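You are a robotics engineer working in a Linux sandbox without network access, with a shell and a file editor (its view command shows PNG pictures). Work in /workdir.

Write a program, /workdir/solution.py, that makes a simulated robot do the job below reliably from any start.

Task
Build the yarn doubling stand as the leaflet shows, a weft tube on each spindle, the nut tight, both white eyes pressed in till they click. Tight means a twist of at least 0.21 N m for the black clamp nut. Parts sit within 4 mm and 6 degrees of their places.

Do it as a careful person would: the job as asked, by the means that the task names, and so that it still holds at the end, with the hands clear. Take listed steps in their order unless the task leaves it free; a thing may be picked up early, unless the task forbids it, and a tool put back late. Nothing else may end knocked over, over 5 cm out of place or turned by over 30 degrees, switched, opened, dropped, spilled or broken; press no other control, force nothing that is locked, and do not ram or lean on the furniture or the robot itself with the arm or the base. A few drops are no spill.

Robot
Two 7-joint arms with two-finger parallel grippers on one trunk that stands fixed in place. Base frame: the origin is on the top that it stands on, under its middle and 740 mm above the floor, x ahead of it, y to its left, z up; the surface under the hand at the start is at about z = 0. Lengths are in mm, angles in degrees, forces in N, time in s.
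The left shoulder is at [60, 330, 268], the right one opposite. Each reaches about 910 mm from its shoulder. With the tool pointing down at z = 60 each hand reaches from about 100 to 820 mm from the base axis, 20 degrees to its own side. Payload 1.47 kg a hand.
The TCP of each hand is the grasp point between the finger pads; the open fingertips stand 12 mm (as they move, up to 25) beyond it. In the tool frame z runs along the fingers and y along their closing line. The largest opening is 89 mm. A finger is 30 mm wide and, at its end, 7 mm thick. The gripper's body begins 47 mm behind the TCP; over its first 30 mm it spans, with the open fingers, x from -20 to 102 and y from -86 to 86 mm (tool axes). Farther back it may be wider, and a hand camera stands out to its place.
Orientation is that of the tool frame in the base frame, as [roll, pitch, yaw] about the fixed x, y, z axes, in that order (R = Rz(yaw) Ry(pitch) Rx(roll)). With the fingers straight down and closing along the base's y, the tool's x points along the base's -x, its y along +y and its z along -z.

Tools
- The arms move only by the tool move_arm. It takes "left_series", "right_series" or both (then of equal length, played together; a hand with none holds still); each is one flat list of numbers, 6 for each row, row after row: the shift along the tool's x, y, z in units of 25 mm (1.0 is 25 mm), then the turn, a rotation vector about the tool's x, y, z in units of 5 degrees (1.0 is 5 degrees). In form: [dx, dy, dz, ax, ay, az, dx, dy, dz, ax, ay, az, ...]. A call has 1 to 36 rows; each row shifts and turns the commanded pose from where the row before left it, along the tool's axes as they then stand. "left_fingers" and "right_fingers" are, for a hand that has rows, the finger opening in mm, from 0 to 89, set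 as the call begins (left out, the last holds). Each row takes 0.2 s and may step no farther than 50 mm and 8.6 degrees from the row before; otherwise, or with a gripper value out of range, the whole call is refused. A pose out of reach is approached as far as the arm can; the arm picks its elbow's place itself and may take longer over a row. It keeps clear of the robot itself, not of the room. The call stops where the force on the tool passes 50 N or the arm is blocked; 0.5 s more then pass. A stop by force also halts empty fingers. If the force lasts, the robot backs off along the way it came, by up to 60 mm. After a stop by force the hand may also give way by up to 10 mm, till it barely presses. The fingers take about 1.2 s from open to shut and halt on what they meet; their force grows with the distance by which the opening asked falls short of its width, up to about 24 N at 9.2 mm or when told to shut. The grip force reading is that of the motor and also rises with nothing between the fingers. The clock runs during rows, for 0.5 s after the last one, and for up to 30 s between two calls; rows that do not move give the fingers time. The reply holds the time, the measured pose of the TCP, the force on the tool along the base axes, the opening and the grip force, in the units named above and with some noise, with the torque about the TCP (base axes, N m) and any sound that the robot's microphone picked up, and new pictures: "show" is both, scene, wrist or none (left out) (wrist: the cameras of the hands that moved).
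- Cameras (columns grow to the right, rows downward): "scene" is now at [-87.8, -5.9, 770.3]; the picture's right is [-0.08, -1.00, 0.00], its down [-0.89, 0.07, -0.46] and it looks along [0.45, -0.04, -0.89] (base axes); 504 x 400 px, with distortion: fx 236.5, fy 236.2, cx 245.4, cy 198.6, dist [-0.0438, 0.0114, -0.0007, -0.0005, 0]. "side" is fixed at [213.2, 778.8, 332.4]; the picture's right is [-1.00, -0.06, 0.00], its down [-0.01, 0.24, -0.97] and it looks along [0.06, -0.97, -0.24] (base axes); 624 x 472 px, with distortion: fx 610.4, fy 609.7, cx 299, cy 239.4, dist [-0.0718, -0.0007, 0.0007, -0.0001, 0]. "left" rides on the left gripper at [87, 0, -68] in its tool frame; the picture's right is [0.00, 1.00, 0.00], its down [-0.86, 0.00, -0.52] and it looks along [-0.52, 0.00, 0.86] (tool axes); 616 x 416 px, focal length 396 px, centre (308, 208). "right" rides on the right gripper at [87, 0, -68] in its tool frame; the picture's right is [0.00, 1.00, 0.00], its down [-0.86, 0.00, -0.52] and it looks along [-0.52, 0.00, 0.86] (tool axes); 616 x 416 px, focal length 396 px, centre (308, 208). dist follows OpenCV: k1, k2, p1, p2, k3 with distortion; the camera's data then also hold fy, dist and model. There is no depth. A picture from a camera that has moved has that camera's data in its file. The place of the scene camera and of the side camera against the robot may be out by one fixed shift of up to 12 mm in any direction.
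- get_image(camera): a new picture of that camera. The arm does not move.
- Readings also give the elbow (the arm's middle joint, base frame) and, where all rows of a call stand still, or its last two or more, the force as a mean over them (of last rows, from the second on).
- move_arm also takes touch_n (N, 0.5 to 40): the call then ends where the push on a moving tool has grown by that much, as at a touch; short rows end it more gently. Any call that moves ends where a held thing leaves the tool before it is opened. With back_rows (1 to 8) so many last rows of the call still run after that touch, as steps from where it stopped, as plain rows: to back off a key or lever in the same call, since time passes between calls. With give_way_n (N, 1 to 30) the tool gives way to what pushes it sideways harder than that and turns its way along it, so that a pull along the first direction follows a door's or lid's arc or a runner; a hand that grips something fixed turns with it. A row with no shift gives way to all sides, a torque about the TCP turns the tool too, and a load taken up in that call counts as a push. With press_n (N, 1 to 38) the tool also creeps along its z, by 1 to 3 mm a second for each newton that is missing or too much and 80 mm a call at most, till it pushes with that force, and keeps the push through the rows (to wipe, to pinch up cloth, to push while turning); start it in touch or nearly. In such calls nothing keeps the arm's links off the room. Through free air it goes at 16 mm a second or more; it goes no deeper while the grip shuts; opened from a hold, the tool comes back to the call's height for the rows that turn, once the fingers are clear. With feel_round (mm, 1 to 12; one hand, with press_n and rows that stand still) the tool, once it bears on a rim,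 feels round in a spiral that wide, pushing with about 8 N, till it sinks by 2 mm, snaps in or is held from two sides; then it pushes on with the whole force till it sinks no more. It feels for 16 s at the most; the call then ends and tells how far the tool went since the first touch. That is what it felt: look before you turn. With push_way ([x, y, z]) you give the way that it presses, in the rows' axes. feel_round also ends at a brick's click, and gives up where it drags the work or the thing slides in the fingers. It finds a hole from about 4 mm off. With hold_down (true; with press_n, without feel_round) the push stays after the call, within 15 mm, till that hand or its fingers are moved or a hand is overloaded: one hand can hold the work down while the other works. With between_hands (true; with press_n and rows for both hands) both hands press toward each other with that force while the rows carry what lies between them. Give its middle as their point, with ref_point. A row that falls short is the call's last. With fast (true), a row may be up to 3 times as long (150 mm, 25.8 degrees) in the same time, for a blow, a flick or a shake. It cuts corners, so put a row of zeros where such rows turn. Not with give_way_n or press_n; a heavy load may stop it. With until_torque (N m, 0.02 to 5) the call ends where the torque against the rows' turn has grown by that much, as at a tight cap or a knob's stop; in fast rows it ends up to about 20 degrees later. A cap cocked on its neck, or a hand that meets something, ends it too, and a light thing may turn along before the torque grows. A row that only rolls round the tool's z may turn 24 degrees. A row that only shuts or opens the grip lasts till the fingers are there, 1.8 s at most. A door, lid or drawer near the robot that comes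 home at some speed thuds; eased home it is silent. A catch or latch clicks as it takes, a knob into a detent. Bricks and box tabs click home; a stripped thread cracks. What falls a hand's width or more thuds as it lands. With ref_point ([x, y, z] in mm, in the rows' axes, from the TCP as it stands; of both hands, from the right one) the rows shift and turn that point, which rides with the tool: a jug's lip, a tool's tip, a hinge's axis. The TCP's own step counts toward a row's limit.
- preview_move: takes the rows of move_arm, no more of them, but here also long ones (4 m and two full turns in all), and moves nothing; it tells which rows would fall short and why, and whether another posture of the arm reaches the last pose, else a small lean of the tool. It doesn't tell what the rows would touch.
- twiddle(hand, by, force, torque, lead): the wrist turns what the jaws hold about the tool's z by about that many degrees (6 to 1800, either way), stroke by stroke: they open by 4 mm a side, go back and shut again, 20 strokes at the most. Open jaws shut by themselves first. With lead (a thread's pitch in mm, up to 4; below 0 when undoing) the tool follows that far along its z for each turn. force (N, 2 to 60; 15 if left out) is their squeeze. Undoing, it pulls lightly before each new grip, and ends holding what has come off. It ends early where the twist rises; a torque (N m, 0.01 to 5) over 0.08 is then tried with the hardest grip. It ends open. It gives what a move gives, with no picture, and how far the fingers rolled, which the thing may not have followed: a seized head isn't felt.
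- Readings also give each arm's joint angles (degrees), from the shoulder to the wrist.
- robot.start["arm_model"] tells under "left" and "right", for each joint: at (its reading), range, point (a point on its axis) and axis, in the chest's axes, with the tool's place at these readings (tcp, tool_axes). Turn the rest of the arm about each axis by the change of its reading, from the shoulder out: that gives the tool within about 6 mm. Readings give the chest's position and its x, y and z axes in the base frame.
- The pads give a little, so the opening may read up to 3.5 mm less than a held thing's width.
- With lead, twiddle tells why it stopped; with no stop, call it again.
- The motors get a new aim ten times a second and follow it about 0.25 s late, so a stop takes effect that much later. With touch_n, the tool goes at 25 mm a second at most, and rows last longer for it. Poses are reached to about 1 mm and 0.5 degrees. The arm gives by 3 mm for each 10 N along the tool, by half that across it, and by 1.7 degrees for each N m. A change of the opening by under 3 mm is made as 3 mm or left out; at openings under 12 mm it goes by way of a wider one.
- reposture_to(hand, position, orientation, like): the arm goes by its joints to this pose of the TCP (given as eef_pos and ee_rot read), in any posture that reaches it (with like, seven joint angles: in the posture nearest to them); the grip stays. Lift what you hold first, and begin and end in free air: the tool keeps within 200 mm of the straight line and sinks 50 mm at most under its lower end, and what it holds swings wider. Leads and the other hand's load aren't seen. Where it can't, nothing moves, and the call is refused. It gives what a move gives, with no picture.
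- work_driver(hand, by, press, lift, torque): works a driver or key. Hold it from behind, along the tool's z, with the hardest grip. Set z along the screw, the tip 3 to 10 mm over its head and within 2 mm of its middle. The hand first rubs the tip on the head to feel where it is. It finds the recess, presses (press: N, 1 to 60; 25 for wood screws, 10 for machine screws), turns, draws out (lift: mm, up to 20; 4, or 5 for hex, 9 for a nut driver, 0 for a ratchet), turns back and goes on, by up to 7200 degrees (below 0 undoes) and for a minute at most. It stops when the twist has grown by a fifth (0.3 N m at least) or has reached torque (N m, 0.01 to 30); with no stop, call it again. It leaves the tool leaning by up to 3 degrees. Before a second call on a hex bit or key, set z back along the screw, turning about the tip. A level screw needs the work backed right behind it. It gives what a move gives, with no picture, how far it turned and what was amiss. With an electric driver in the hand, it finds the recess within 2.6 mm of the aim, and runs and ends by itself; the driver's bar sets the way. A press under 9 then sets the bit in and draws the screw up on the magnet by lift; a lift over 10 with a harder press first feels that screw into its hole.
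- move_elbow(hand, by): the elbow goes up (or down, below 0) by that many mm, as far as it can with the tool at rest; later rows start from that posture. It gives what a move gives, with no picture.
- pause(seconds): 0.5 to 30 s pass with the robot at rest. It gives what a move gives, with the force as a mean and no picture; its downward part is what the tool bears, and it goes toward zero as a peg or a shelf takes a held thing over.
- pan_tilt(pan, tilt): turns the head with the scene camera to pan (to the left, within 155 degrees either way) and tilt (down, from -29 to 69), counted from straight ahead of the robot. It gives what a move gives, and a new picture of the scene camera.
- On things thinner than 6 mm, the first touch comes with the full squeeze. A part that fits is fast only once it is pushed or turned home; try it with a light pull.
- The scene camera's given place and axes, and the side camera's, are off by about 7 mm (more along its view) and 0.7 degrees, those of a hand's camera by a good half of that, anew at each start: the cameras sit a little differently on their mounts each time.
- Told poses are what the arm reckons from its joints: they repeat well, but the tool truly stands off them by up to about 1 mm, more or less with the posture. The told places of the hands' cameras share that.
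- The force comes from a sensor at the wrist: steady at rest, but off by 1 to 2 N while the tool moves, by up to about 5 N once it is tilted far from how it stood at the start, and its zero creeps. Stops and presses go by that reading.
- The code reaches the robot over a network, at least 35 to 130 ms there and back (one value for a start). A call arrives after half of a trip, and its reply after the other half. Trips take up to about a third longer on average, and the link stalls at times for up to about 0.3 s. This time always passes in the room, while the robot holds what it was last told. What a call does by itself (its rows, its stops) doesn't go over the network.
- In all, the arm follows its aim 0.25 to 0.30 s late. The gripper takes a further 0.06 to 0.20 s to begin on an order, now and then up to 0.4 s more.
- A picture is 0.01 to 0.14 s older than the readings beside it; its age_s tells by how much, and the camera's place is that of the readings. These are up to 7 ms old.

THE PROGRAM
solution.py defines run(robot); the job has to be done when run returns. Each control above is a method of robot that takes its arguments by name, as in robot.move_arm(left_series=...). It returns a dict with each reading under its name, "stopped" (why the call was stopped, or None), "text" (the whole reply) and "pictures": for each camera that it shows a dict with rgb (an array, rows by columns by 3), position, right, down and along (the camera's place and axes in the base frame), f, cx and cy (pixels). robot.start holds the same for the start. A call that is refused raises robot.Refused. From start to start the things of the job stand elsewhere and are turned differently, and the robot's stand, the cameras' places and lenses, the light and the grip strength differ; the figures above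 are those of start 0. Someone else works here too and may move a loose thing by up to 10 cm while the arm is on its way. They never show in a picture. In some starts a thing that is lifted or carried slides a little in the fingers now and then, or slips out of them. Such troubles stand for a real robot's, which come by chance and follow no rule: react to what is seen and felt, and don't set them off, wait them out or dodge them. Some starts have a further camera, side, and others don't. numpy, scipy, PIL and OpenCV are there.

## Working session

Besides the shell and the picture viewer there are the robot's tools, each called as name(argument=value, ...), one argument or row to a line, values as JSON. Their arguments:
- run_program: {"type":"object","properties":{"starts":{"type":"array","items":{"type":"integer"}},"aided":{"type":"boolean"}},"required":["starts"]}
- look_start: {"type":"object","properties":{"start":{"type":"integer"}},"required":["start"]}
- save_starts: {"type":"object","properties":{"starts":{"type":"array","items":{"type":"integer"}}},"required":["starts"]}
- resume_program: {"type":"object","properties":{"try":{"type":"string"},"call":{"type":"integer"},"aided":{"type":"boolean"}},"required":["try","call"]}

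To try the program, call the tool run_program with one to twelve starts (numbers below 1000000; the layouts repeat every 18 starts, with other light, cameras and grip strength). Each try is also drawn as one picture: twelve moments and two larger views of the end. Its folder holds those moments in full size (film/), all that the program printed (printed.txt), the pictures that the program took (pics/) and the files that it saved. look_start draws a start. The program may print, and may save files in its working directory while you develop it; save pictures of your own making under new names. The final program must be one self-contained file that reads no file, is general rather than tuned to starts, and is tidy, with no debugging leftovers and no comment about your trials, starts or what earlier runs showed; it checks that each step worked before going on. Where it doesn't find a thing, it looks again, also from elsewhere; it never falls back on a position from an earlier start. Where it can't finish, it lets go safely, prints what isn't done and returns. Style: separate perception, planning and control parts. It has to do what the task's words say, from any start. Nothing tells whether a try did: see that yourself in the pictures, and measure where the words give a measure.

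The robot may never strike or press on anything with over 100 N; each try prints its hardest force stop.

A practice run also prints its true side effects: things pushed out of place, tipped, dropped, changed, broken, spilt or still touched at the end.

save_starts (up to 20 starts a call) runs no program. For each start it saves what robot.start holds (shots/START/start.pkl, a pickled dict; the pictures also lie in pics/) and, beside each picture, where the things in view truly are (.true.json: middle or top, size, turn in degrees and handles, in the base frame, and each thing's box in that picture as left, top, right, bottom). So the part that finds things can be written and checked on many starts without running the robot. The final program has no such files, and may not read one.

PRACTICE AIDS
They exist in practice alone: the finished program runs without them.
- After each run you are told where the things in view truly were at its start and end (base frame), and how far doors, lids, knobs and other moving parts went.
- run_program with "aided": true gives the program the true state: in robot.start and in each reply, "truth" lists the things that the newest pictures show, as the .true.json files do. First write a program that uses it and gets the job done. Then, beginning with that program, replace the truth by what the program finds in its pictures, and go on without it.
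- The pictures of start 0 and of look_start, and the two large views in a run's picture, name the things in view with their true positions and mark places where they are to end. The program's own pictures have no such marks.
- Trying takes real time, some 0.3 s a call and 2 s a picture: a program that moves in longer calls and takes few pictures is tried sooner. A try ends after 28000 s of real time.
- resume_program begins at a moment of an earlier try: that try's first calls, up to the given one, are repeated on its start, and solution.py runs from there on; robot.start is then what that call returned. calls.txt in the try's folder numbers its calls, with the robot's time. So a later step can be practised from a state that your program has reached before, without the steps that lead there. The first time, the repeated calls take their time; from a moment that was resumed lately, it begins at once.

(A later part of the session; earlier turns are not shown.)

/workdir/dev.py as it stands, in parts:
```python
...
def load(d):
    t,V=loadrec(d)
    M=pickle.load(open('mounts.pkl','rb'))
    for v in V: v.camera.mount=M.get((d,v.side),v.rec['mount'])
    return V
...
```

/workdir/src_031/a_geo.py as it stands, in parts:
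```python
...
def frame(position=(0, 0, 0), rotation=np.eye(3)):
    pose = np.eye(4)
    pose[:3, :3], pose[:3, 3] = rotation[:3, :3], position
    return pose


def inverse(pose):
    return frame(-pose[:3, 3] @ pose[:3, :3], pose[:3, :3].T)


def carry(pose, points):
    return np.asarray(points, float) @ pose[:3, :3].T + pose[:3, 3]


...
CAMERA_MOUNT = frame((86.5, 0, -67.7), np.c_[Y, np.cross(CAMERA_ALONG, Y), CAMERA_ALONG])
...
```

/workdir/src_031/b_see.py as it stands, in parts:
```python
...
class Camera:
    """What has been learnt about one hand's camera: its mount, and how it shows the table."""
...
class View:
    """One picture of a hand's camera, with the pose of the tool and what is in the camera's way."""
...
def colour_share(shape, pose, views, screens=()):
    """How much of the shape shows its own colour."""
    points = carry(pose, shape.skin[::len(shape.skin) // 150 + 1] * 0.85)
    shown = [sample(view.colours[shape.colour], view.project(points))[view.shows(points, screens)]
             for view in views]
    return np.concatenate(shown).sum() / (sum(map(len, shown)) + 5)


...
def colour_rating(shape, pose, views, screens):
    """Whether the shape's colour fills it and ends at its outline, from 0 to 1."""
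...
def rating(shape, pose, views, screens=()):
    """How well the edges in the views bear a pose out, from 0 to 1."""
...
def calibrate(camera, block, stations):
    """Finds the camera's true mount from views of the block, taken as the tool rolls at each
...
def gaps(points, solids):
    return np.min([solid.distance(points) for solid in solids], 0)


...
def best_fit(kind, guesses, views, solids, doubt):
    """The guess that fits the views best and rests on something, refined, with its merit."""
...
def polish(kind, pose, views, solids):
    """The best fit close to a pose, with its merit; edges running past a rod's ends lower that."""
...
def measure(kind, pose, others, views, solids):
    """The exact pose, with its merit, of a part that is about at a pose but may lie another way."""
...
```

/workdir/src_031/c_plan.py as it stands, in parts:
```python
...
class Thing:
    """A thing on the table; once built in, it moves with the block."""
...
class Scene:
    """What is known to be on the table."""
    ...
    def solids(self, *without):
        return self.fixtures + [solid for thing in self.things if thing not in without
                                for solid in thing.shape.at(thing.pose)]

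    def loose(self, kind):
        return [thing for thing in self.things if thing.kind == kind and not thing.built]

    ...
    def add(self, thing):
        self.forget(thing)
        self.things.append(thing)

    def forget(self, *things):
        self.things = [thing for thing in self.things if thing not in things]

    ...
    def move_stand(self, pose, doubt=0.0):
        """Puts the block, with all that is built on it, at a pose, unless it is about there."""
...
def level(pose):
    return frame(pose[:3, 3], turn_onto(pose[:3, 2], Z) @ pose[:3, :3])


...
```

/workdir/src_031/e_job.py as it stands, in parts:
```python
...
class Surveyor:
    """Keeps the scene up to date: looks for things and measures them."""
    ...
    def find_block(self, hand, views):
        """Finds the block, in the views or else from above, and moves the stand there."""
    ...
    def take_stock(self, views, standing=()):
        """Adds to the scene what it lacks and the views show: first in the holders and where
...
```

```bash
cd /workdir && cat src/b_see.py
```

```text
# ======================================================================================
# Perception
# ======================================================================================

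def sample(image, pixels):
    """Interpolated values of an image at an array of (column, row)."""
    grid = pixels.astype(np.float32).reshape(len(pixels), -1, 2)
    values = cv2.remap(image, grid, None, cv2.INTER_LINEAR, borderMode=cv2.BORDER_REPLICATE)
    return values.reshape(pixels.shape[:-1] + image.shape[2:])


# Mean and spread of log(red / green), log(blue / green) and log brightness, against the table's.
COLOURS = {"table": ((0, 0, 0), (0.05, 0.05, 0.35)),
           "wood": ((0.36, -0.14, 0.15), (0.055, 0.07, 0.45)),
           "oak": ((0.6, -0.22, 0), (0.06, 0.08, 0.45)),
           "orange": ((0.82, -0.8, -0.3), (0.12, 0.18, 0.5)),
           "purple": ((0.66, 0.78, -0.3), (0.14, 0.16, 0.5)),
           "white": ((0.2, 0.1, 0.7), (0.05, 0.065, 0.3)),
           "black": ((0.21, 0.13, -0.7), (0.05, 0.065, 0.45))}

# The colours that speak against a thing when they go on beyond its outline, where not its own.
ALIKE = {"white": ("steel",), "steel": ("steel", "purple"), "wood": ()}


class Camera:
    """What has been learnt about one hand's camera: its mount, and how it shows the table."""

    def __init__(self):
        self.mount, self.table = CAMERA_MOUNT, np.array([-0.17, -0.19, 4.6])


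class View:
    """One picture of a hand's camera, with the pose of the tool and what is in the camera's way."""

    def __init__(self, picture, camera, tool, opening, load=()):
        self.rgb, self.camera, self.tool = picture["rgb"], camera, tool
        self.focal, self.centre = picture["f"], np.array([picture["cx"], picture["cy"]]) - 0.5
        self.size = np.array(self.rgb.shape[1::-1])
        self.fingers = [solid.at(tool) for solid in (*finger_solids(opening), *load)]

    @property
    def pose(self):
        return self.tool @ self.camera.mount

    @cached_property
    def smooth(self):
        """The picture in linear light, where blur does not shift an edge."""
        return cv2.GaussianBlur((self.rgb.astype(np.float32) / 255) ** 2.2, (0, 0), 0.7)

    @cached_property
    def clear(self):
        """One where no finger is in the way, else zero."""
        mask = np.ones(self.rgb.shape[:2], np.float32)
        for solid in self.fingers:
            hull = cv2.convexHull(self.project(solid.skin(50)).round().astype(np.int32))
            cv2.fillConvexPoly(mask, hull, 0)
        return cv2.erode(mask, np.ones((9, 9)))

    @cached_property
    def colours(self):
        """For each material, how likely each pixel shows it."""
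        light = np.log(cv2.GaussianBlur(self.rgb.astype(np.float32), (0, 0), 1) + 10)
        red, green, blue = np.moveaxis(light, -1, 0)
        tint = np.dstack([red - green, blue - green, light.mean(-1)])
        table = (tint[..., 0] < -0.07) & (tint[..., 1] < 0)
        if table.mean() > 0.05:
            self.camera.table = np.median(tint[table][::7], 0)
        tint -= self.camera.table
        odds = np.array([-0.5 * (((tint - np.float32(mean)) / np.float32(spread)) ** 2).sum(-1)
                         for mean, spread in COLOURS.values()])
        odds = np.exp(np.maximum(odds - odds.max(0), -30))
        maps = dict(zip(COLOURS, odds / odds.sum(0)))
        return {**maps, "steel": maps["white"] + maps["black"]}

    def unexplained(self, solids):
        """Zero along the edges of the boxes among the solids, else one."""
        mask = np.ones(self.rgb.shape[:2], np.float32)
        for solid in solids:
            corners = solid.skin(np.inf)
            if not solid.round and (carry(inverse(self.pose), corners)[:, 2] > 50).all():
                pixels = self.project(corners).round().astype(int).tolist()
                for a, bit in itertools.product(range(8), (1, 2, 4)):
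                    cv2.line(mask, pixels[a], pixels[a ^ bit], 0, 5)
        return mask

    def pixel_size(self, point):
        return max((point - self.pose[:3, 3]) @ self.pose[:3, 2], 100) / self.focal

    def ground(self, pixels, level):
        """The points at a height that the pixels show."""
        flat = (np.asarray(pixels, float) - self.centre) / self.focal
        rays = flat @ self.pose[:3, :2].T + self.pose[:3, 2]
        return self.pose[:3, 3] + rays * (level - self.pose[2, 3]) / np.minimum(rays[..., 2:], -0.1)

    def project(self, points, pose=None):
        pose = self.pose if pose is None else pose
        p = (points - pose[:3, 3]) @ pose[:3, :3]
        return p[..., :2] / np.maximum(p[..., 2:], 1) * self.focal + self.centre

    def shows(self, points, screens=(), margin=4):
        """Which points lie in the picture, with neither a finger nor a screen in front."""
        pixels, eye = self.project(points), self.pose[:3, 3]
        seen = ((pixels > margin) & (pixels < self.size - 1 - margin)).all(-1)
        for solid in self.fingers:
            seen &= ~solid.hides(points, eye, 0.6)
        for solid in screens:
            seen &= ~solid.hides(points, eye, -0.3)
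        return seen


class Contour:
    """The edges of a shape at a pose as one view should show them."""

    def __init__(self, shape, pose, view, screens=()):
        self.view, self.pose, self.colour = view, pose, shape.colour
        edges = shape.edges(carry(inverse(pose), view.pose[:3, 3]))
        seen = view.shows(carry(pose, edges[0]), screens)
        self.share = seen.mean() if len(seen) else 0.0
        self.local, tangent, outward, self.outline, self.rim = (e[seen] for e in edges)
        self.pixels = view.project(carry(pose, self.local))
        self.tangent = unit(view.project(carry(pose, self.local + 0.1 * tangent)) - self.pixels)
        normal = self.tangent[:, ::-1] * (1, -1)
        away = view.project(carry(pose, self.local + 0.1 * outward)) - self.pixels
        self.normal = normal * np.where((normal * away).sum(1) < 0, -1, 1)[:, None]

    def __len__(self):
        return len(self.local)

    def match(self, reach):
        """Seeks the picture's edges across the contour: their offsets (pixels) and clearness."""
        steps = np.arange(-reach - 1.5, reach + 1.6, 0.5)
        line = self.pixels[:, None] + steps[:, None] * self.normal[:, None]
        profile = sum(sample(self.view.smooth, line + side * self.tangent[:, None])
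                      for side in (-1, 0, 1)) / 3
        change = profile[:, 2:] - profile[:, :-2]
        slope = norm(change)
        slope[self.rim[:, None] & (change.sum(-1) < 0)] *= 0.2
        before, here, after = slope[:, :-2], slope[:, 1:-1], slope[:, 2:]
        contrast = here / (norm(profile[:, 2:-2]) + 0.03)
        clearness = contrast ** 2 / (contrast ** 2 + 0.08 ** 2) * (here >= before) * (here > after)
        merit = clearness * contrast ** 0.3 * np.exp(-0.7 * (steps[2:-2] / reach) ** 2)
        own = sample(self.view.colours[self.colour], line)
        parting = np.clip(own[:, :-4] - own[:, 4:], 0, 1)
        if reach > 2.5 and self.colour != "steel":
            merit[self.outline] *= 0.3 + parting[self.outline]
        best = np.arange(len(self)), merit.argmax(1)
        bend = np.maximum(2 * here[best] - before[best] - after[best], 1e-6)
        fraction = np.clip((after[best] - before[best]) / (2 * bend), -0.5, 0.5)
        self.offset, self.clearness = steps[2:-2][best[1]] + 0.5 * fraction, clearness[best]
        self.found = self.pixels + self.offset[:, None] * self.normal
        return self

    def support(self):
        """How well the picture bears out each point, from 0 to 1."""
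        self.match(2.5)
        support = self.clearness / (1 + (self.offset / 1.4) ** 4)
        if self.colour != "steel":
            return support
        # Steel mirrors its surroundings at its outline, but shows a gleam down its middle.
        core = self.view.project(carry(self.pose, self.local * (0.2, 0.2, 0.96)))
        gleam, beside = self.view.colours["steel"], self.pixels + 3 * self.normal
        return np.maximum(support, 0.6 * (sample(gleam, core) - sample(gleam, beside)))

    def across(self, pose, way):
        """The share of each point's motion in the picture that crosses its edge, for a shift."""
        motion = self.view.project(carry(pose, self.local) + way) - self.pixels
        return (unit(motion) * self.normal).sum(1)

    def misfit(self, pose, camera_pose=None):
        pixels = self.view.project(carry(pose, self.local), camera_pose)
        return ((pixels - self.found) * self.normal).sum(1)

    def slopes(self, pose):
        """How the misfit changes with a nudge of the pose."""
        camera, points = self.view.pose, carry(pose, self.local)
        p = (points - camera[:3, 3]) @ camera[:3, :3]
        depthward = -(self.normal * p[:, :2]).sum(1) / p[:, 2]
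        shift = np.c_[self.normal, depthward] @ camera[:3, :3].T * (self.view.focal / p[:, 2:])
        return np.c_[shift, np.radians(np.cross(points - pose[:3, 3], shift))]


def trust(shift, spin, axes=np.eye(3)):
    """Weights of a prior on a pose, from its spread in shift and turn along the given axes."""
    spread = np.r_[np.broadcast_to(shift, 3), np.broadcast_to(spin, 3)]
    return np.kron(np.eye(2), axes[:3, :3].T) / spread[:, None]


FLAT = trust((30, 30, 0.02), (0.01, 0.01, 30))
FREE = trust(10, 15)


def contours(shape, pose, views, screens=()):
    return [c for c in (Contour(shape, pose, view, screens) for view in views) if len(c) > 7]


def fit(shape, pose, views, prior=FREE, screens=(), doubt=3.0):
    """Moves a pose, which may be out by doubt, till the shape's edges lie on those in the views."""
    anchor = pose
    widest = doubt / min(view.pixel_size(pose[:3, 3]) for view in views)
    for reach in np.geomspace(max(widest, 2), 1.5, 4 + int(widest / 5)):
        matched = [c.match(reach) for c in contours(shape, pose, views, screens)]
        if not matched:
            break
        weight = np.concatenate([c.clearness * np.where(c.rim, 2, 1) for c in matched])
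        for _ in range(3):
            misfit = np.concatenate([c.misfit(pose) for c in matched])
            slopes = np.vstack([c.slopes(pose) for c in matched])
            weighted = slopes.T * weight / (1 + (misfit / (0.4 * reach)) ** 2) ** 2
            pull = prior.T @ prior
            pose = nudged(pose, -np.linalg.solve(
                weighted @ slopes + pull, weighted @ misfit + pull @ difference(pose, anchor)))
    return pose


def colour_share(shape, pose, views, screens=()):
    """How much of the shape shows its own colour."""
    points = carry(pose, shape.skin[::len(shape.skin) // 150 + 1] * 0.85)
    shown = [sample(view.colours[shape.colour], view.project(points))[view.shows(points, screens)]
             for view in views]
    return np.concatenate(shown).sum() / (sum(map(len, shown)) + 5)


def looks_like(shape, pose, views, screens):
    """Whether a standing part has its colour; wood and steel take on that of their surroundings."""
    return shape.colour in ("wood", "steel") or colour_share(shape, pose, views, screens) > 0.25


def colour_rating(shape, pose, views, screens):
    """Whether the shape's colour fills it and ends at its outline, from 0 to 1."""
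    alike = ALIKE.get(shape.colour, (shape.colour,))
    enough = 0.55 if shape.colour == "steel" else 0.75
    beyond = [0.0]
    for contour in contours(shape, pose, views, screens):
        same = sum(contour.view.colours[colour] for colour in alike) * contour.view.clear
        beyond.extend(sample(same, contour.pixels + 5 * contour.normal)[contour.outline])
    return min(1, colour_share(shape, pose, views, screens) / enough) * (1 - 0.7 * np.mean(beyond))


def rating(shape, pose, views, screens=()):
    """How well the edges in the views bear a pose out, from 0 to 1."""
    support, weight, share = [0.0], [1e-6], 0.0
    for contour in contours(shape, pose, views, screens):
        support.extend(contour.support())
        weight.extend(1 + contour.rim)
        share += contour.share
    return np.average(support, weights=weight) * min(1, 2.5 * share)


def evidence(shape, pose, views, screens, way):
    """What speaks for a pose, less what speaks against it, among the edges across a way."""
    return sum((c.support() - 0.3) @ ((1 + c.rim) * (0.05 + c.across(pose, way) ** 2))
               for c in contours(shape, pose, views, screens))


def slid(shape, pose, views, screens, way, span=18):
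    """The few poses along a way at which the views bear a shape out best."""
    poses = [shifted(pose, step * way) for step in np.linspace(-span, span, 49)]
    rated = [(evidence(shape, p, views, screens, way), p) for p in poses]
    return [p for _, p in distinct(rated, 2)[:3]]


def track(shape, pose, view, screens):
    """The pose of a held part, which may have slid between the pads, along them or up or down, and
    swung a little as it did."""
    views, (_, closing, along) = [view], view.tool[:3, :3].T
    merit = partial(evidence, shape, views=views, screens=screens, way=along)
    stayed = fit(shape, pose, views, trust((0.5, 1, 0.4), (1, 2, 1), view.tool), screens, 1.5)
    moved = max((fit(shape, guess, views, trust((0.5, 1, 1), (1, 2, 1), view.tool), screens, 1)
                 for way in (along, unit(Z - closing[2] * closing))
                 for guess in slid(shape, pose, views, screens, way)), key=merit)
    if merit(moved) < 1.3 * max(merit(stayed), 0) + 0.5:
        return stayed
    loosely = trust(2, (4, 6, 1), view.tool)
    swung = [fit(shape, moved, views, loosely, screens, doubt) for doubt in (2, 4, 7)]
    return max(moved, *swung, key=lambda p: rating(shape, p, views, screens) + 0.04 * (p is moved))


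def all_round(pose, step, axes=np.eye(3)):
    shifts = itertools.product((-step, 0, step), repeat=2)
    return [shifted(pose, axes[:3, :2] @ shift) for shift in shifts]


def fit_widely(shape, pose, views, prior, screens, doubt, axes=np.eye(3)):
    """The best of fits that begin all round a pose, with its rating."""
    fits = [fit(shape, p, views, prior, screens, doubt) for p in all_round(pose, doubt, axes)]
    return max(((rating(shape, p, views, screens), p) for p in fits),
               key=lambda item: item[0] - 0.02 * apart(item[1], pose) / doubt)


def calibrate(camera, block, stations):
    """Finds the camera's true mount from views of the block, taken as the tool rolls at each
    station; gives the block's pose and the worst view's rating."""
    shape, step = SHAPES["block"], np.zeros((1 + len(stations), 6))
    prior = np.array([[0.25] * 3 + [2] * 3] + [[0, 0, 3, 10, 10, 0]] * len(stations))
    views = [(index, view) for index, station in enumerate(stations, 1) for view in station]
    seen = [fit_widely(shape, block, [view], trust(5, 0.5), (), 6)[1] for _, view in views]
    for reach in (2, 3, 2, 1.5):
        matched = [(index, c.match(reach)) for pose, (index, view) in zip(seen, views)
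                   for c in contours(shape, pose, [view])]

        def misfit(x):
            x = x.reshape(step.shape)
            mount = nudged(CAMERA_MOUNT, x[0])
            return np.concatenate([(x * prior).ravel()] + [
                c.misfit(nudged(block, x[index]), c.view.tool @ mount)
                * c.clearness / (1 + (c.offset / (0.4 * reach)) ** 2) for index, c in matched])

        step = least_squares(misfit, step.ravel(), max_nfev=8).x.reshape(step.shape)
        camera.mount = nudged(CAMERA_MOUNT, step[0])
        seen = [nudged(block, step[index]) for index, _ in views]
    return seen[-1], min(rating(shape, pose, [view]) for pose, (_, view) in zip(seen, views))


WORK_AREA = np.array([(60, -640), (680, 640)])


def in_work_area(points):
    return ((points[..., :2] > WORK_AREA[0]) & (points[..., :2] < WORK_AREA[1])).all(-1)


def tumbled(shape, pose):
    """The ways in which a compact round part may stand, lean or lie at the same spot."""
    middle = shape.skin.mean(0)
    return [frame(carry(pose, middle), turn(Z, yaw) @ turn(Y, tilt)) @ frame(-middle)
            for tilt, step in ((0, 360), (30, 90), (85, 30), (180, 360))
            for yaw in range(0, 360, step)]


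def gaps(points, solids):
    return np.min([solid.distance(points) for solid in solids], 0)


def blob_guesses(shape, views, solids):
    """Groups of poses for a compact round part, one group for each spot of its colour and size."""
    spots = []
    for view in views:
        mask = (view.colours[shape.colour] * view.clear > 0.5).astype(np.uint8)
        mask = cv2.morphologyEx(mask, cv2.MORPH_OPEN, np.ones((3, 3)))
        _, _, stats, middles = cv2.connectedComponentsWithStats(mask)
        for (*_, width, height, area), middle in zip(stats[1:], middles[1:]):
            ray = np.array([view.ground(middle, shape.half.min() + up) for up in range(0, 220, 3)])
            scale = np.array([view.pixel_size(point) for point in ray])
            size, gap = area * scale ** 2 / (np.pi * shape.half[0] ** 2), gaps(ray, solids)
            sized = (size > 0.3) & (size < 4) & (max(width, height) * scale < 4 * shape.reach)
            ray = ray[in_work_area(ray) & sized & (gap > 2) & (gap < shape.reach + 5)]
            if len(ray):
                shares = np.array([colour_share(shape, frame(p), views, solids) for p in ray])
                best = np.convolve(np.pad(shares, 1, "edge"), (1, 2, 1), "valid").argmax()
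                spots.append((shares[best], frame(ray[best])))
    best = distinct(spots, shape.half[0])[:6]
    return [tumbled(shape, pose) for share, pose in best if share > 0.3]


def resting_ways(kind):
    """The turns with which a long or flat thing can lie, its length along x."""
    if kind in ("post", "spindle"):
        return [turn(Y, 90)] + [turn(Y, -90)] * (kind == "post")
    if kind == "bar":
        return [turn(X, roll) for roll in (0, 90, 180, 270)]
    yaws = {"block": (0,), "weft board": (0, 90, 180, 270)}.get(kind, (0, 180))
    return [turn(Z, yaw) for yaw in yaws]


def propped(shape, spot, eye, solids):
    """The frames, x along it, in which a long part that an eye sees at a spot can rest."""
    length, radius = shape.half.max(), shape.half.min()
    levels = radius + np.array(list(itertools.product(range(0, 130, 3), repeat=2)))
    rays = carry(spot, [-length * X, length * X]) - eye
    ends = eye + rays * ((levels - eye[2]) / rays[:, 2])[..., None]
    middles, axes = ends.mean(1), unit(ends[:, 1] - ends[:, 0])
    gap = gaps(middles + np.linspace(-length, length, 20)[:, None, None] * axes, solids) - radius
    misfit = np.max([-gap.min(0), gap[:10].min(0), gap[10:].min(0)], 0)
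    kept = []
    for i in np.argsort(misfit + 0.02 * levels.sum(1)):
        if misfit[i] < 2.5 and all(norm(levels[i] - levels[j]) > 14 for j in kept):
            kept.append(i)
    return [frame(middles[i], turn_onto(spot[:3, 0], axes[i]) @ spot[:3, :3]) for i in kept[:6]]


def rested(shape, pose, solids):
    """A lying rod's pose, raised or lowered by a little so that it bears on the solids."""
    along, slopes = np.linspace(-0.9, 0.9, 30) * shape.half[2], np.linspace(-0.08, 0.08, 33)
    gap = gaps(carry(pose, along[:, None] * Z), solids) - shape.half[0]
    rises = (-gap - slopes[:, None] * along).max(1)
    if abs(rises.min()) > 6:
        return pose
    tip = turn_onto(pose[:3, 2], pose[:3, 2] + slopes[rises.argmin()] * Z)
    return frame(pose[:3, 3] + rises.min() * Z, tip @ pose[:3, :3])


def outline_spots(half, top, colour, view, solids, step=2.0):
    """Rated places for a rectangle of a colour, from a map of a view at the height of its top."""
    ticks = np.arange(-int(norm(half) / step) - 2, int(norm(half) / step) + 3) * step
    patch = np.stack(np.meshgrid(ticks, ticks), -1)
    corners = view.ground(view.size * ((0, 0), (0, 1), (1, 0), (1, 1)), top)[:, :2]
    low, high = np.maximum(corners.min(0), WORK_AREA[0]), np.minimum(corners.max(0), WORK_AREA[1])
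    if (high - low < 50).any():
        return
    grid = np.stack(np.meshgrid(*map(np.arange, low, high, (step, step)), [top]), -1)[:, :, 0]
    pixels = view.project(grid)
    valid = sample(view.clear, pixels) * ((pixels > 3) & (pixels < view.size - 4)).all(-1)
    light = cv2.GaussianBlur(np.log(sample(view.smooth, pixels) + 0.02), (0, 0), 0.7)
    dx, dy = (cv2.Sobel(light, -1, *order, scale=1 / 8) for order in ((1, 0), (0, 1)))
    grain = ((dx + 1j * dy) ** 2).sum(-1) / ((dx ** 2 + dy ** 2).sum(-1) + 0.006)
    grain *= valid * sample(view.unexplained(solids), pixels)
    grain *= gaps(grid, [solid for solid in solids if solid.half[2] > 45]) > 0
    fill = sample(view.colours[colour], pixels) * valid
    if colour == "steel":       # cloth and paper have its colour too, but in broad patches
        fill *= np.clip(2.5 - 4 * cv2.dilate(cv2.blur(fill, (15, 15)), np.ones((5, 5))), 0, 1)
    fill += 0.7 * (1 - valid)
    for yaw in np.arange(0, 180, 3.0):
        beyond = abs(patch @ turn(Z, yaw)[:2, :2]) - half
        rim = np.maximum(1 - abs(beyond.max(-1)) / step, 0) * np.sign(beyond @ (1, -1))
        inside = beyond.max(-1) < 0
        along = np.float32((grain * np.exp(-2j * np.radians(yaw))).real)
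        score = (cv2.filter2D(along, -1, np.float32(rim / abs(rim).sum()), borderType=0)
                 * cv2.filter2D(fill, -1, np.float32(inside / inside.sum())))
        peak = np.unravel_index(score.argmax(), score.shape)
        yield score[peak], frame(grid[peak], turn(Z, yaw)), view.pose[:3, 3]


def outline_guesses(kind, views, solids):
    """Groups of poses for a long or flat thing, one group for each spot with its outline."""
    shape, ways = SHAPES[kind], [frame(rotation=way) for way in resting_ways(kind)]
    half = abs(ways[0][:2, :3]) @ shape.half
    top = carry(ways[0], shape.solids[0].skin(np.inf))[:, 2].max() - shape.lowest(ways[0])
    spots = [s for view in views for s in outline_spots(half, top, shape.colour, view, solids)]
    for _, spot, eye in distinct([spot for spot in spots if spot[0] > 0.08], 10)[:6]:
        if kind in GRIPS:
            rests = [p @ frame(-shape.half.min() * Z) for p in propped(shape, spot, eye, solids)]
        else:
            rests = [shifted(spot, -top * Z)]
        if rests:
            yield [rest @ shifted(way, -shape.lowest(way) * Z) for rest in rests for way in ways]


def distinct(rated, spacing):
    """Items that begin with a merit and a pose, the best first, without those near a better one."""
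    kept = []
    for item in sorted(rated, key=lambda item: -item[0]):
        if all(apart(item[1], other[1]) > spacing for other in kept):
            kept.append(item)
    return kept


def best_fit(kind, guesses, views, solids, doubt):
    """The guess that fits the views best and rests on something, refined, with its merit."""
    shape, prior, rated = SHAPES[kind], FREE if kind in GRIPS else FLAT, []
    near = [s for s in solids if s.distance(guesses[0][:3, 3]) < shape.reach + 150] or solids
    floors = [s for s in near if abs(s.pose[2, :3]).max() > 0.95] or near
    views = [v for v in views if v.shows(carry(guesses[0], shape.skin[::9])).any()] or views
    for guess in guesses:
        pose = fit(shape, guess, views, prior, near, doubt)
        points = carry(pose, shape.skin)
        gap = max(gaps(points, floors).min(), -gaps(points, near).min()) if kind in GRIPS else 0
        rated.append((rating(shape, pose, views, near) - 0.03 * np.clip(gap - 1.5, 0, 8), pose))
    return max(rated, key=lambda item: item[0])


def polish(kind, pose, views, solids):
    """The best fit close to a pose, with its merit; edges running past a rod's ends lower that."""
    shape = SHAPES[kind]
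    if kind not in RODS:
        return best_fit(kind, all_round(pose, 3), views, solids, 3)
    pose = slid(shape, pose, views, solids, pose[:3, :3] @ shape.lengthwise, 30)[0]
    merit, pose = best_fit(kind, all_round(pose, 3), views, solids, 3)
    beyond = max(rating(shape, pose @ frame(way * shape.half * shape.lengthwise), views, solids)
                 for way in (-2, 2))
    return merit - max(0, beyond - 0.25), pose


def measure(kind, pose, others, views, solids):
    """The exact pose, with its merit, of a part that is about at a pose but may lie another way."""
    shape, guesses = SHAPES[kind], [pose, *others]
    if shape.reach < 50:
        guesses += itertools.chain(*blob_guesses(shape, views, solids))
    elif kind == "bar":
        guesses += [pose @ frame(rotation=way) for way in resting_ways(kind)[1:]]
    elif kind == "post":
        guesses += [pose @ frame((0, 0, -21), turn(X, 180))]
    merit, pose = best_fit(kind, [p for p in guesses if apart(p, pose) < 25], views, solids, 5)
    if shape.reach > 50:
        merit, pose = polish(kind, pose, views, solids)
    if kind == "spindle":
        pose = rested(shape, pose, solids)
    if pose[2, 2] < 0 and kind.endswith(("tube", "spindle")):
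        pose = pose @ frame(rotation=turn(X, 180))
    if kind not in ("post", "bar"):     # a round part's frame is spun so that its y is level
        pose = pose @ frame(rotation=turn(Z, bearing(pose[2, :2])))
    return merit * np.clip(2 * colour_rating(shape, pose, views, solids), 0.65, 1), pose


def search(kind, views, solids, riders=()):
    """Every place where the views show a thing of a kind, with its merit, the best first. Riders
    are solids that stand on it, in its frame."""
    shape, rated = SHAPES[kind], []
    groups = (blob_guesses(shape, views, solids) if shape.reach < 50
              else outline_guesses(kind, views, solids))
    for group in groups:
        screens = solids + [rider.at(group[0]) for rider in riders]
        merit, pose = best_fit(kind, group, views, screens, min(12, 0.4 * shape.reach))
        if merit > 0.25:
            merit, pose = polish(kind, pose, views, screens)
        rated.append((merit * colour_rating(shape, pose, views, screens), pose))
    return distinct(rated, 15)


def search_at(kind, poses, views, solids):
    """How well the views show a part that stands at each of the poses, the best first."""
    fits = [fit_widely(SHAPES[kind], pose, views, trust(1, 0.5), solids, 2) for pose in poses]
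    return distinct([item for item in fits if looks_like(SHAPES[kind], item[1], views, solids)], 15)


def bare(views, shape, pose):
    """Whether the views show nothing but table where a shape would lie, and round it."""
    points = np.vstack([carry(p, shape.skin[::9]) for p in all_round(pose, 15)]) * (1, 1, 0)
    seen = [sample(v.colours["table"], v.project(points)) * v.shows(points) for v in views]
    return np.max(seen, 0).mean() > 0.9


def find_leaflet(views):
    """The room that the leaflet takes up, from its foot at the far edge of views from above."""
    foot = []
    for view in views:
        rows = (cv2.erode(view.colours["table"], np.ones((3, 3))) > 0.5).argmax(0)
        foot += [view.ground((column, row), 0) for column, row in enumerate(rows) if row > 3]
    foot = np.array(foot).reshape(-1, 3)
    best = []
    for yaw in np.arange(-30, 31) if len(foot) else ():
        local = foot @ turn(Z, yaw)
        line = local[abs(local[:, 0] - np.median(local[:, 0])) < 4]
        if len(line) > max(len(best), 100):
            best, facing = line, turn(Z, yaw)
    if not len(best):
        return []
    low, high = np.percentile(best, (0.3, 99.7), 0)
    slab = box((100, 0, 155), (210, high[1] - low[1] + 10, 330))
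    return [slab.at(frame(facing @ (low + high) / 2, facing @ turn(Y, 25)))]
```

View /workdir/runs/031_start1020/film/06_523s.png

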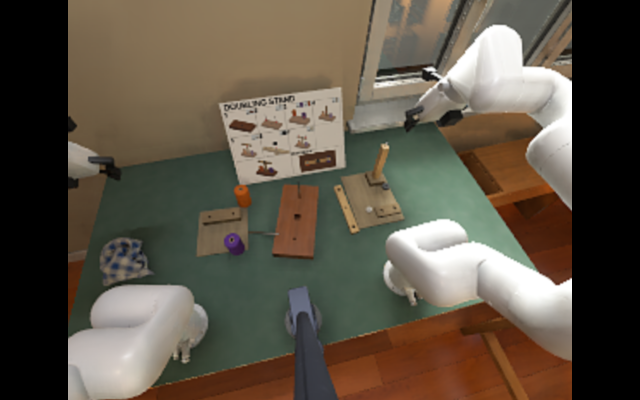

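```bash
cd /workdir && python - <<'E'
from PIL import Image
d='runs/031_start1020/pics/'
names=['200_left','212_left','214_left','232_left','234_left','301_left']
W=Image.new('RGB',(616*2,416*3))
for i,n in enumerate(names): W.paste(Image.open(d+n+'.png'),(616*(i%2),416*(i//2)))
W.save('pics/m1020.png')
names=['618_left','620_left','638_right','640_right']
W=Image.new('RGB',(616*2,416*2))
for i,n in enumerate(names): W.paste(Image.open(d+n+'.png'),(616*(i%2),416*(i//2)))
W.save('pics/m1020b.png')
E
cat harness.py | head -40; cat mk.sh; cat dev.py | head -60
```

```text
# ---------------- development harness ----------------
import pickle, time, sys, traceback
np.set_printoptions(suppress=True,precision=2,linewidth=200)
_f=open('log.txt','w');REC=[];TAG=['']
def log(*a): print(*a,file=_f,flush=True)
KIND={'dark oak block':'block','steel spindle':'spindle','orange weft tube':'orange tube','purple weft tube':'purple tube','square post':'post','guide bar':'bar','black clamp nut':'nut','white thread eye':'eye','fittings board':'fittings board','weft board':'weft board'}
def tposes(truth):
    o=[]
    for t in truth or []:
        if t['name'] in KIND:
            k=KIND[t['name']];c=np.array(t['centre'],float)
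            if 'board' in k:c[2]=0
            elif t['tilt'] in (0,180): c[2]=np.mean(t['foot_top_z'])
            o.append((k,frame(c,turn(Z,t['yaw'])@turn(X,180 if t['tilt']>170 else 0)),t['tilt']))
    return o
class Spy:
    def __init__(s,r): s.r=r;s.start=r.start;s.Refused=r.Refused;s.n=0;s.truth=r.start.get('truth');s.keys=set(r.start);globals()['SPY']=s
    def __getattr__(s,name):
        def f(**k):
            try:o=getattr(s.r,name)(**k)
            except s.Refused as e: log('   #REFUSED',name,e);raise
            s.n+=1;s.truth=o.get('truth',s.truth)
            sd=k.get('hand') or ('left' if 'left_series' in k else 'right')
            a={x:(len(v)//6 if 'series' in x else v) for x,v in k.items() if x not in('like','orientation','position','hand','show')}
            ex={x:v for x,v in o.items() if x not in s.keys and 'allow' not in x and 'mean force' not in x and x!='truth' and not x.startswith('stopped')}
            a=' '.join(f"{x.split('_',1)[-1] if x.startswith(sd) else x}={np.round(v,2) if not isinstance(v,str) else v}" for x,v in a.items())
            if sd+'_eef_pos' in o: log('   #%d'%s.n,o['time_s'],sd[0],name if name!='move_arm' else '',a,o[sd+'_eef_pos'],'F',o[sd+'_ft_force'],'w',o[sd+'_width'],(o['stopped'] or '').split('; the commanded')[0],ex or '','|T',o[sd+'_ft_torque'],o[sd+'_ee_rot'],np.round(o[sd+'_joint angles']).astype(int))
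            else: log('   #%d'%s.n,name,o['text'][:200])
            return o
        return f
_look=Hand.look
def _spy_look(self,*a,**k):
    v=_look(self,*a,**k);c=dict(self.reply['pictures'][self.side]);c['rgb']=cv2.imencode('.png',c['rgb'])[1]
    v.index=len(REC);log('   view',v.index,self.side,TAG[0])
    REC.append(dict(pic=c,tag=TAG[0],side=self.side,p=v.tool[:3,3],R=v.tool[:3,:3],w=self.opening,truth=SPY.truth,mount=self.camera.mount,call=SPY.n))
    return v
Hand.look=_spy_look
def tlog(*kinds): log('TRUTH',' '.join(f"{t['name'].split()[-1]} {t['centre']} y{t['yaw']} t{t['tilt']} {t['foot_top_z']}".replace('.0','') for t in SPY.truth or [] if KIND.get(t['name']) in kinds))
cat src/[a-e]_*.py harness.py > solution.py; python -m pyflakes solution.py 2>/dev/null | head; python -c "compile(open('solution.py').read(),'s','exec')"
import os;os.environ["OMP_NUM_THREADS"]=os.environ["OPENBLAS_NUM_THREADS"]="1"
import glob,pickle,time,sys
for _f in sorted(glob.glob('/workdir/src/[a-e]_*.py')): exec(compile(open(_f).read(),_f,'exec'))
np.set_printoptions(suppress=True,precision=2,linewidth=200)
KIND={'dark oak block':'block','steel spindle':'spindle','orange weft tube':'orange tube','purple weft tube':'purple tube','square post':'post','guide bar':'bar','black clamp nut':'nut','white thread eye':'eye','fittings board':'fittings board','weft board':'weft board'}
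def tposes(truth):
    o=[]
    for t in truth:
        if t['name'] in KIND:
            k=KIND[t['name']];c=np.array(t['centre'],float)
            if 'board' in k:c[2]=0
            elif t['tilt'] in (0,180): c[2]=np.mean(t['foot_top_z'])
            o.append((k,frame(c,turn(Z,t['yaw'])@turn(X,180 if t['tilt']>170 else 0)),t['tilt']))
    return o
def loadrec(d,told=False):
    t,R=pickle.load(open(d+'/rec.pkl','rb'));cams={'left':Camera(),'right':Camera()};V=[]
    for r in R:
        c=r['pic'];c['rgb']=cv2.imdecode(c['rgb'],1)
        tool=frame(r['p'],r['R'])
        if told: tool=frame(c['position'],Rotation.from_matrix(np.c_[c['right'],c['down'],c['along']]).as_matrix())@inverse(CAMERA_MOUNT)
        v=View(c,cams[r['side']],tool,r['w']);v.tag=r['tag'];v.side=r['side'];v.truth=r['truth'];v.rec=r;V.append(v)
    return t,V
def overlay(v,items,centre=None,r=None,out=400,screens=(),gamma=1):
    im=(255*(v.rgb[...,::-1]/255.)**gamma).astype('u1')
    if centre is None: s=out/616;o=np.zeros(2);sz=(out,int(416*s))
    else:
        rp=r*v.focal/norm(centre-v.pose[:3,3]);s=out/(2*rp);o=v.project(np.array(centre,float))-rp;sz=(out,out)
    im=cv2.warpAffine(im,np.array([[s,0,-o[0]*s],[0,s,-o[1]*s]]),sz,flags=cv2.INTER_CUBIC)
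    for sh,T in items:
        c=Contour(sh,T,v,screens)
        for p,ol in zip((c.pixels-o)*s,c.outline): cv2.circle(im,(int(p[0]*16),int(p[1]*16)),14,(0,0,255) if ol else (255,255,0),-1,cv2.LINE_AA,4)
    return im
def sheet(ims,cols,f='pics/a.png'):
    h=max(i.shape[0] for i in ims);w=max(i.shape[1] for i in ims)
    M=np.zeros((h*((len(ims)+cols-1)//cols),w*min(cols,len(ims)),3),np.uint8)
    for k,i in enumerate(ims):M[k//cols*h:k//cols*h+i.shape[0],k%cols*w:k%cols*w+i.shape[1]]=i
    cv2.imwrite(f,M)
def load(d):
    t,V=loadrec(d)
    M=pickle.load(open('mounts.pkl','rb'))
    for v in V: v.camera.mount=M.get((d,v.side),v.rec['mount'])
    return V
DATA=sorted(glob.glob('runs/009*')+glob.glob('runs/010*'))
def alltruth(V):
    n={}
    for v in V:
        tp=tposes(v.truth)
        for k in set(x[0] for x in tp):
            l=[x for x in tp if x[0]==k]
            if len(l)>=len(n.get(k,[])): n[k]=l
    return [x for l in n.values() for x in l]
def run_views(d):
    t,R=pickle.load(open('runs/'+d+'/rec.pkl','rb'));cams={'left':Camera(),'right':Camera()}
    def get(i):
        r=R[i];c=dict(r['pic']);c['rgb']=cv2.imdecode(c['rgb'],1);cam=cams[r['side']];cam.mount=[x for x in R if x['side']==r['side']][-1]['mount'];v=View(c,cam,frame(r['p'],r['R']),r['w']);v.rec=r;return v
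    for s in cams: get([i for i,r in enumerate(R) if r['side']==s][8]).colours
    return R,get
def run_scene(d,n,after=False):
    S=pickle.load(open('runs/%s/scenes.pkl'%d,'rb'));S=S[min(k for k in S if k>=n) if after else max(k for k in S if k<=n)];sc=Scene([]);sc.things=[Thing(k,P) for k,P,b in S[0]]
    for t,x in zip(sc.things,S[0]):t.built=x[2]
```

View /workdir/pics/m1020.png

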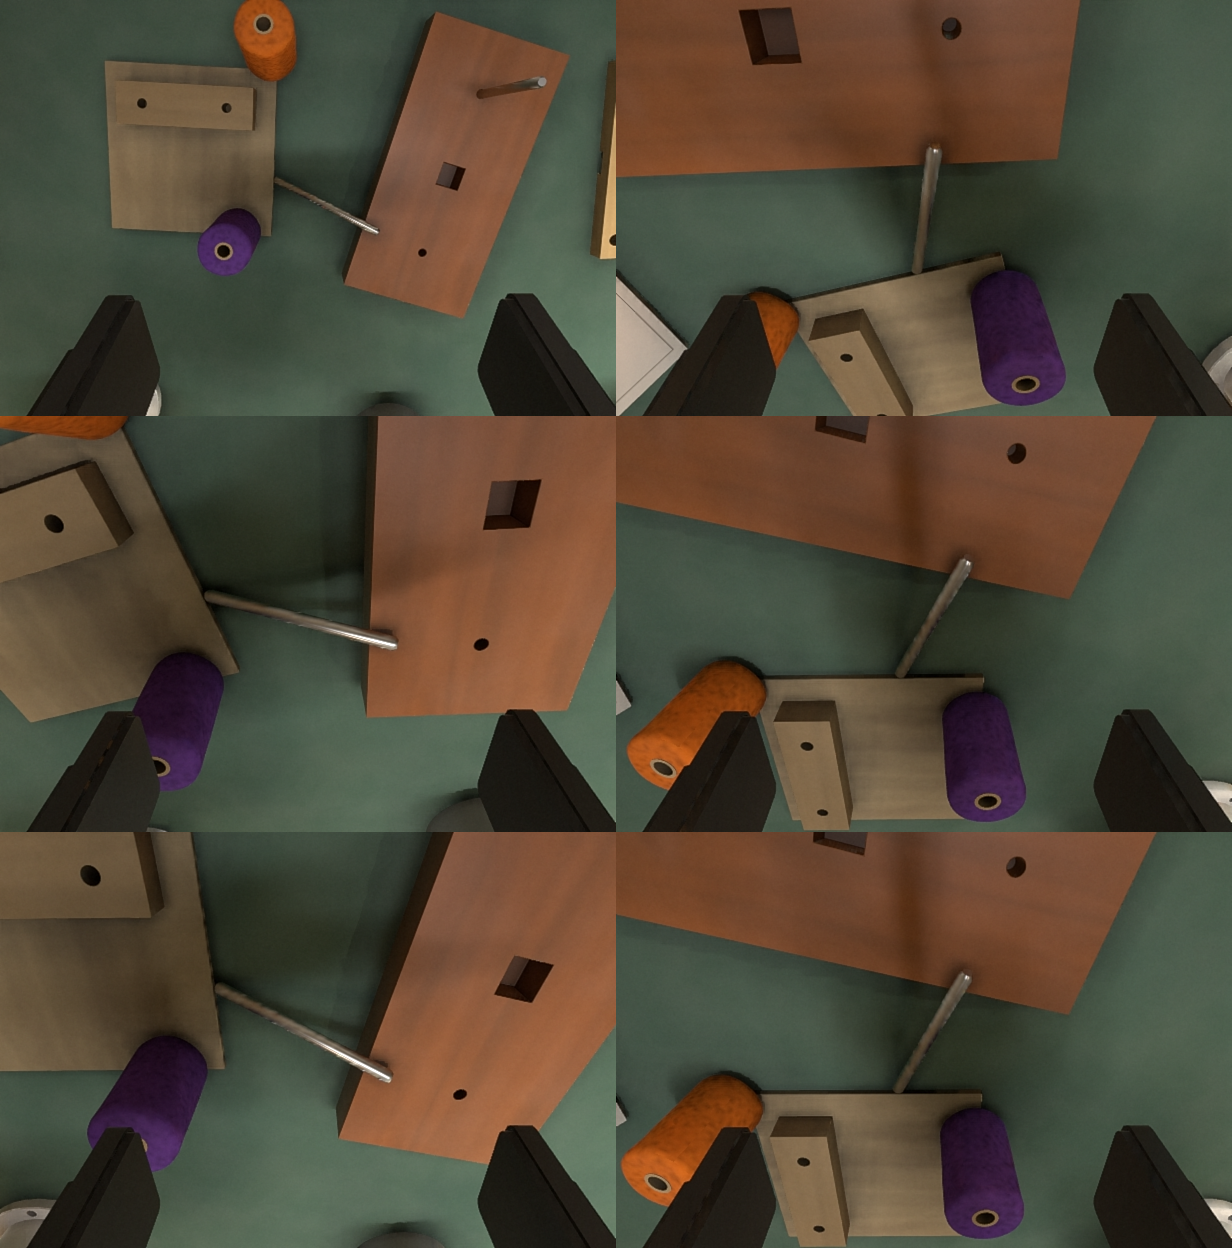

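```bash
cd /workdir && cat > t18.py <<'E'
exec(open('dev.py').read())
import json
from PIL import Image
d='runs/031_start1020/pics/'
cams={'left':Camera(),'right':Camera()}
def V(n):
    f=glob.glob(d+'%03d_*.json'%n)[0];j=json.load(open(f));side=f.split('_')[-1][:-5]
    j['rgb']=np.array(Image.open(f[:-5]+'.png').convert('RGB'))
    tool=frame(j['position'],Rotation.from_matrix(np.c_[j['right'],j['down'],j['along']]).as_matrix())@inverse(CAMERA_MOUNT)
    return View(j,cams[side],tool,88.8)
sc=Scene([np.array([60,330,268.]),np.array([60,-330,268.])])
class A: scene=sc
S=Surveyor(A)
for side,first,st in (('left',9,((12,14,18),(20,23,25))),('right',39,((42,44,48),(50,53,55)))):
    S.find_block(None,[V(first)])
    pose,w=calibrate(cams[side],sc.block.pose,[[V(n) for n in s] for s in st]);sc.move_stand(level(pose));print(side,w,pose[:3,3])
def survey(ns):
    vs=[V(n) for n in ns];sc.forget(*[t for t in sc.things if not t.built]);S.find_block(None,vs);S.take_stock(vs)
    print('survey',ns[0],' '.join(f"{t.kind[:4]}{t.pose[:3,3].round().astype(int)}" for t in sc.things if not t.built));return vs
if __name__=='__main__':
  sc.add(Thing('spindle',frame((398,-67,72)),True))
  for ns,ins in (((196,198,200,204,206,208),(212,214)),((216,218,220,224,226,228),(232,234)),((236,238,240,243,246,249),None),((284,286,288,292,294,297),(301,303))):
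    survey(ns)
    if not ins: continue
    for p in sc.loose('spindle'):
        vs=[V(n) for n in ins];so=sc.solids(p);sh=p.shape
        m,P=measure('spindle',p.pose,[],vs,so)
        print(' measure',round(m,2),P[:3,3],P[:3,2],'from',p.pose[:3,2],'rating',rating(sh,P,vs,so),'colour',colour_rating(sh,P,vs,so),colour_share(sh,P,vs,so))
        m1,P1=best_fit('spindle',[p.pose],vs,so,5);m2,P2=polish('spindle',P1,vs,so)
        print('   ',m1,P1[:3,3],m2,P2[:3,3],rating(sh,P2,vs,so),[rating(sh,P2@frame(w*sh.half*sh.lengthwise),vs,so) for w in (-2,2)],gaps(carry(P2,sh.skin),so).min())
E
time python t18.py
```

```text
left 0.9472069152403791 [322.48 -44.65  17.16]
right 0.9416174644876961 [321.71 -44.1   17.16]
survey 196 oran[443 128  42] purp[263 167  45] fitt[ 360 -331    0] weft[345 212   0] post[ 436 -370  108] bar[ 332 -223    8] nut[ 387 -397   13] eye[ 302 -298   16] eye[ 168 -404   10] spin[294  78  26]
 measure 0.45 [292.3   75.56  23.57] [-0.39 -0.86  0.34] from [ 0.37  0.84 -0.4 ] rating 0.5419394449065962 colour 0.6770548822737394 0.381505
    0.5678326355319478 [293.44  77.74  24.37] 0.45097973447851525 [292.3   75.56  25.77] 0.6180261089032424 [np.float64(0.0870470392703017), np.float64(0.41704637442472714)] 0.7159164208235183
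survey 216 oran[443 128  42] purp[262 166  43] fitt[ 360 -331    0] weft[345 212   0] post[ 435 -371  109] bar[ 333 -224    9] nut[ 387 -397   14] eye[ 299 -299   10] spin[293  77  26]
 measure 0.38 [292.49  76.13  23.24] [-0.39 -0.86  0.34] from [ 0.38  0.85 -0.36] rating 0.5840405875039629 colour 0.7043522681259303 0.39771378
    0.5843814085017093 [293.62  76.92  25.99] 0.37770516149422684 [292.49  76.13  23.93] 0.5966451946603865 [np.float64(0.20077595075860294), np.float64(0.4689400331661596)] -0.4924049135337327
survey 236 oran[443 128  42] purp[263 167  45] fitt[ 360 -331    0] weft[345 212   0] post[ 435 -370  109] bar[ 332 -223    9] nut[ 387 -397   14] eye[ 302 -298   16] eye[ 169 -404   12] spin[293  77  25]
survey 284 oran[443 128  42] purp[263 166  45] fitt[ 360 -331    0] weft[345 212   0] post[ 435 -370  109] bar[ 332 -223    8] nut[ 386 -397   13] eye[ 299 -299   10] eye[236 440  12] spin[295  78  28]
 measure 0.59 [292.92  77.61  22.98] [-0.37 -0.87  0.34] from [ 0.41  0.85 -0.32] rating 0.4841571717122705 colour 0.7174437930969574 0.40418375
    0.5889091233173084 [293.07  77.55  24.66] 0.5872884639356126 [292.92  77.61  24.88] 0.6263326345812099 [np.float64(0.10560573458502209), np.float64(0.28174451095064756)] -1.7433219898316565
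real	2m55.916s
user	2m55.563s
sys	0m0.308s
```

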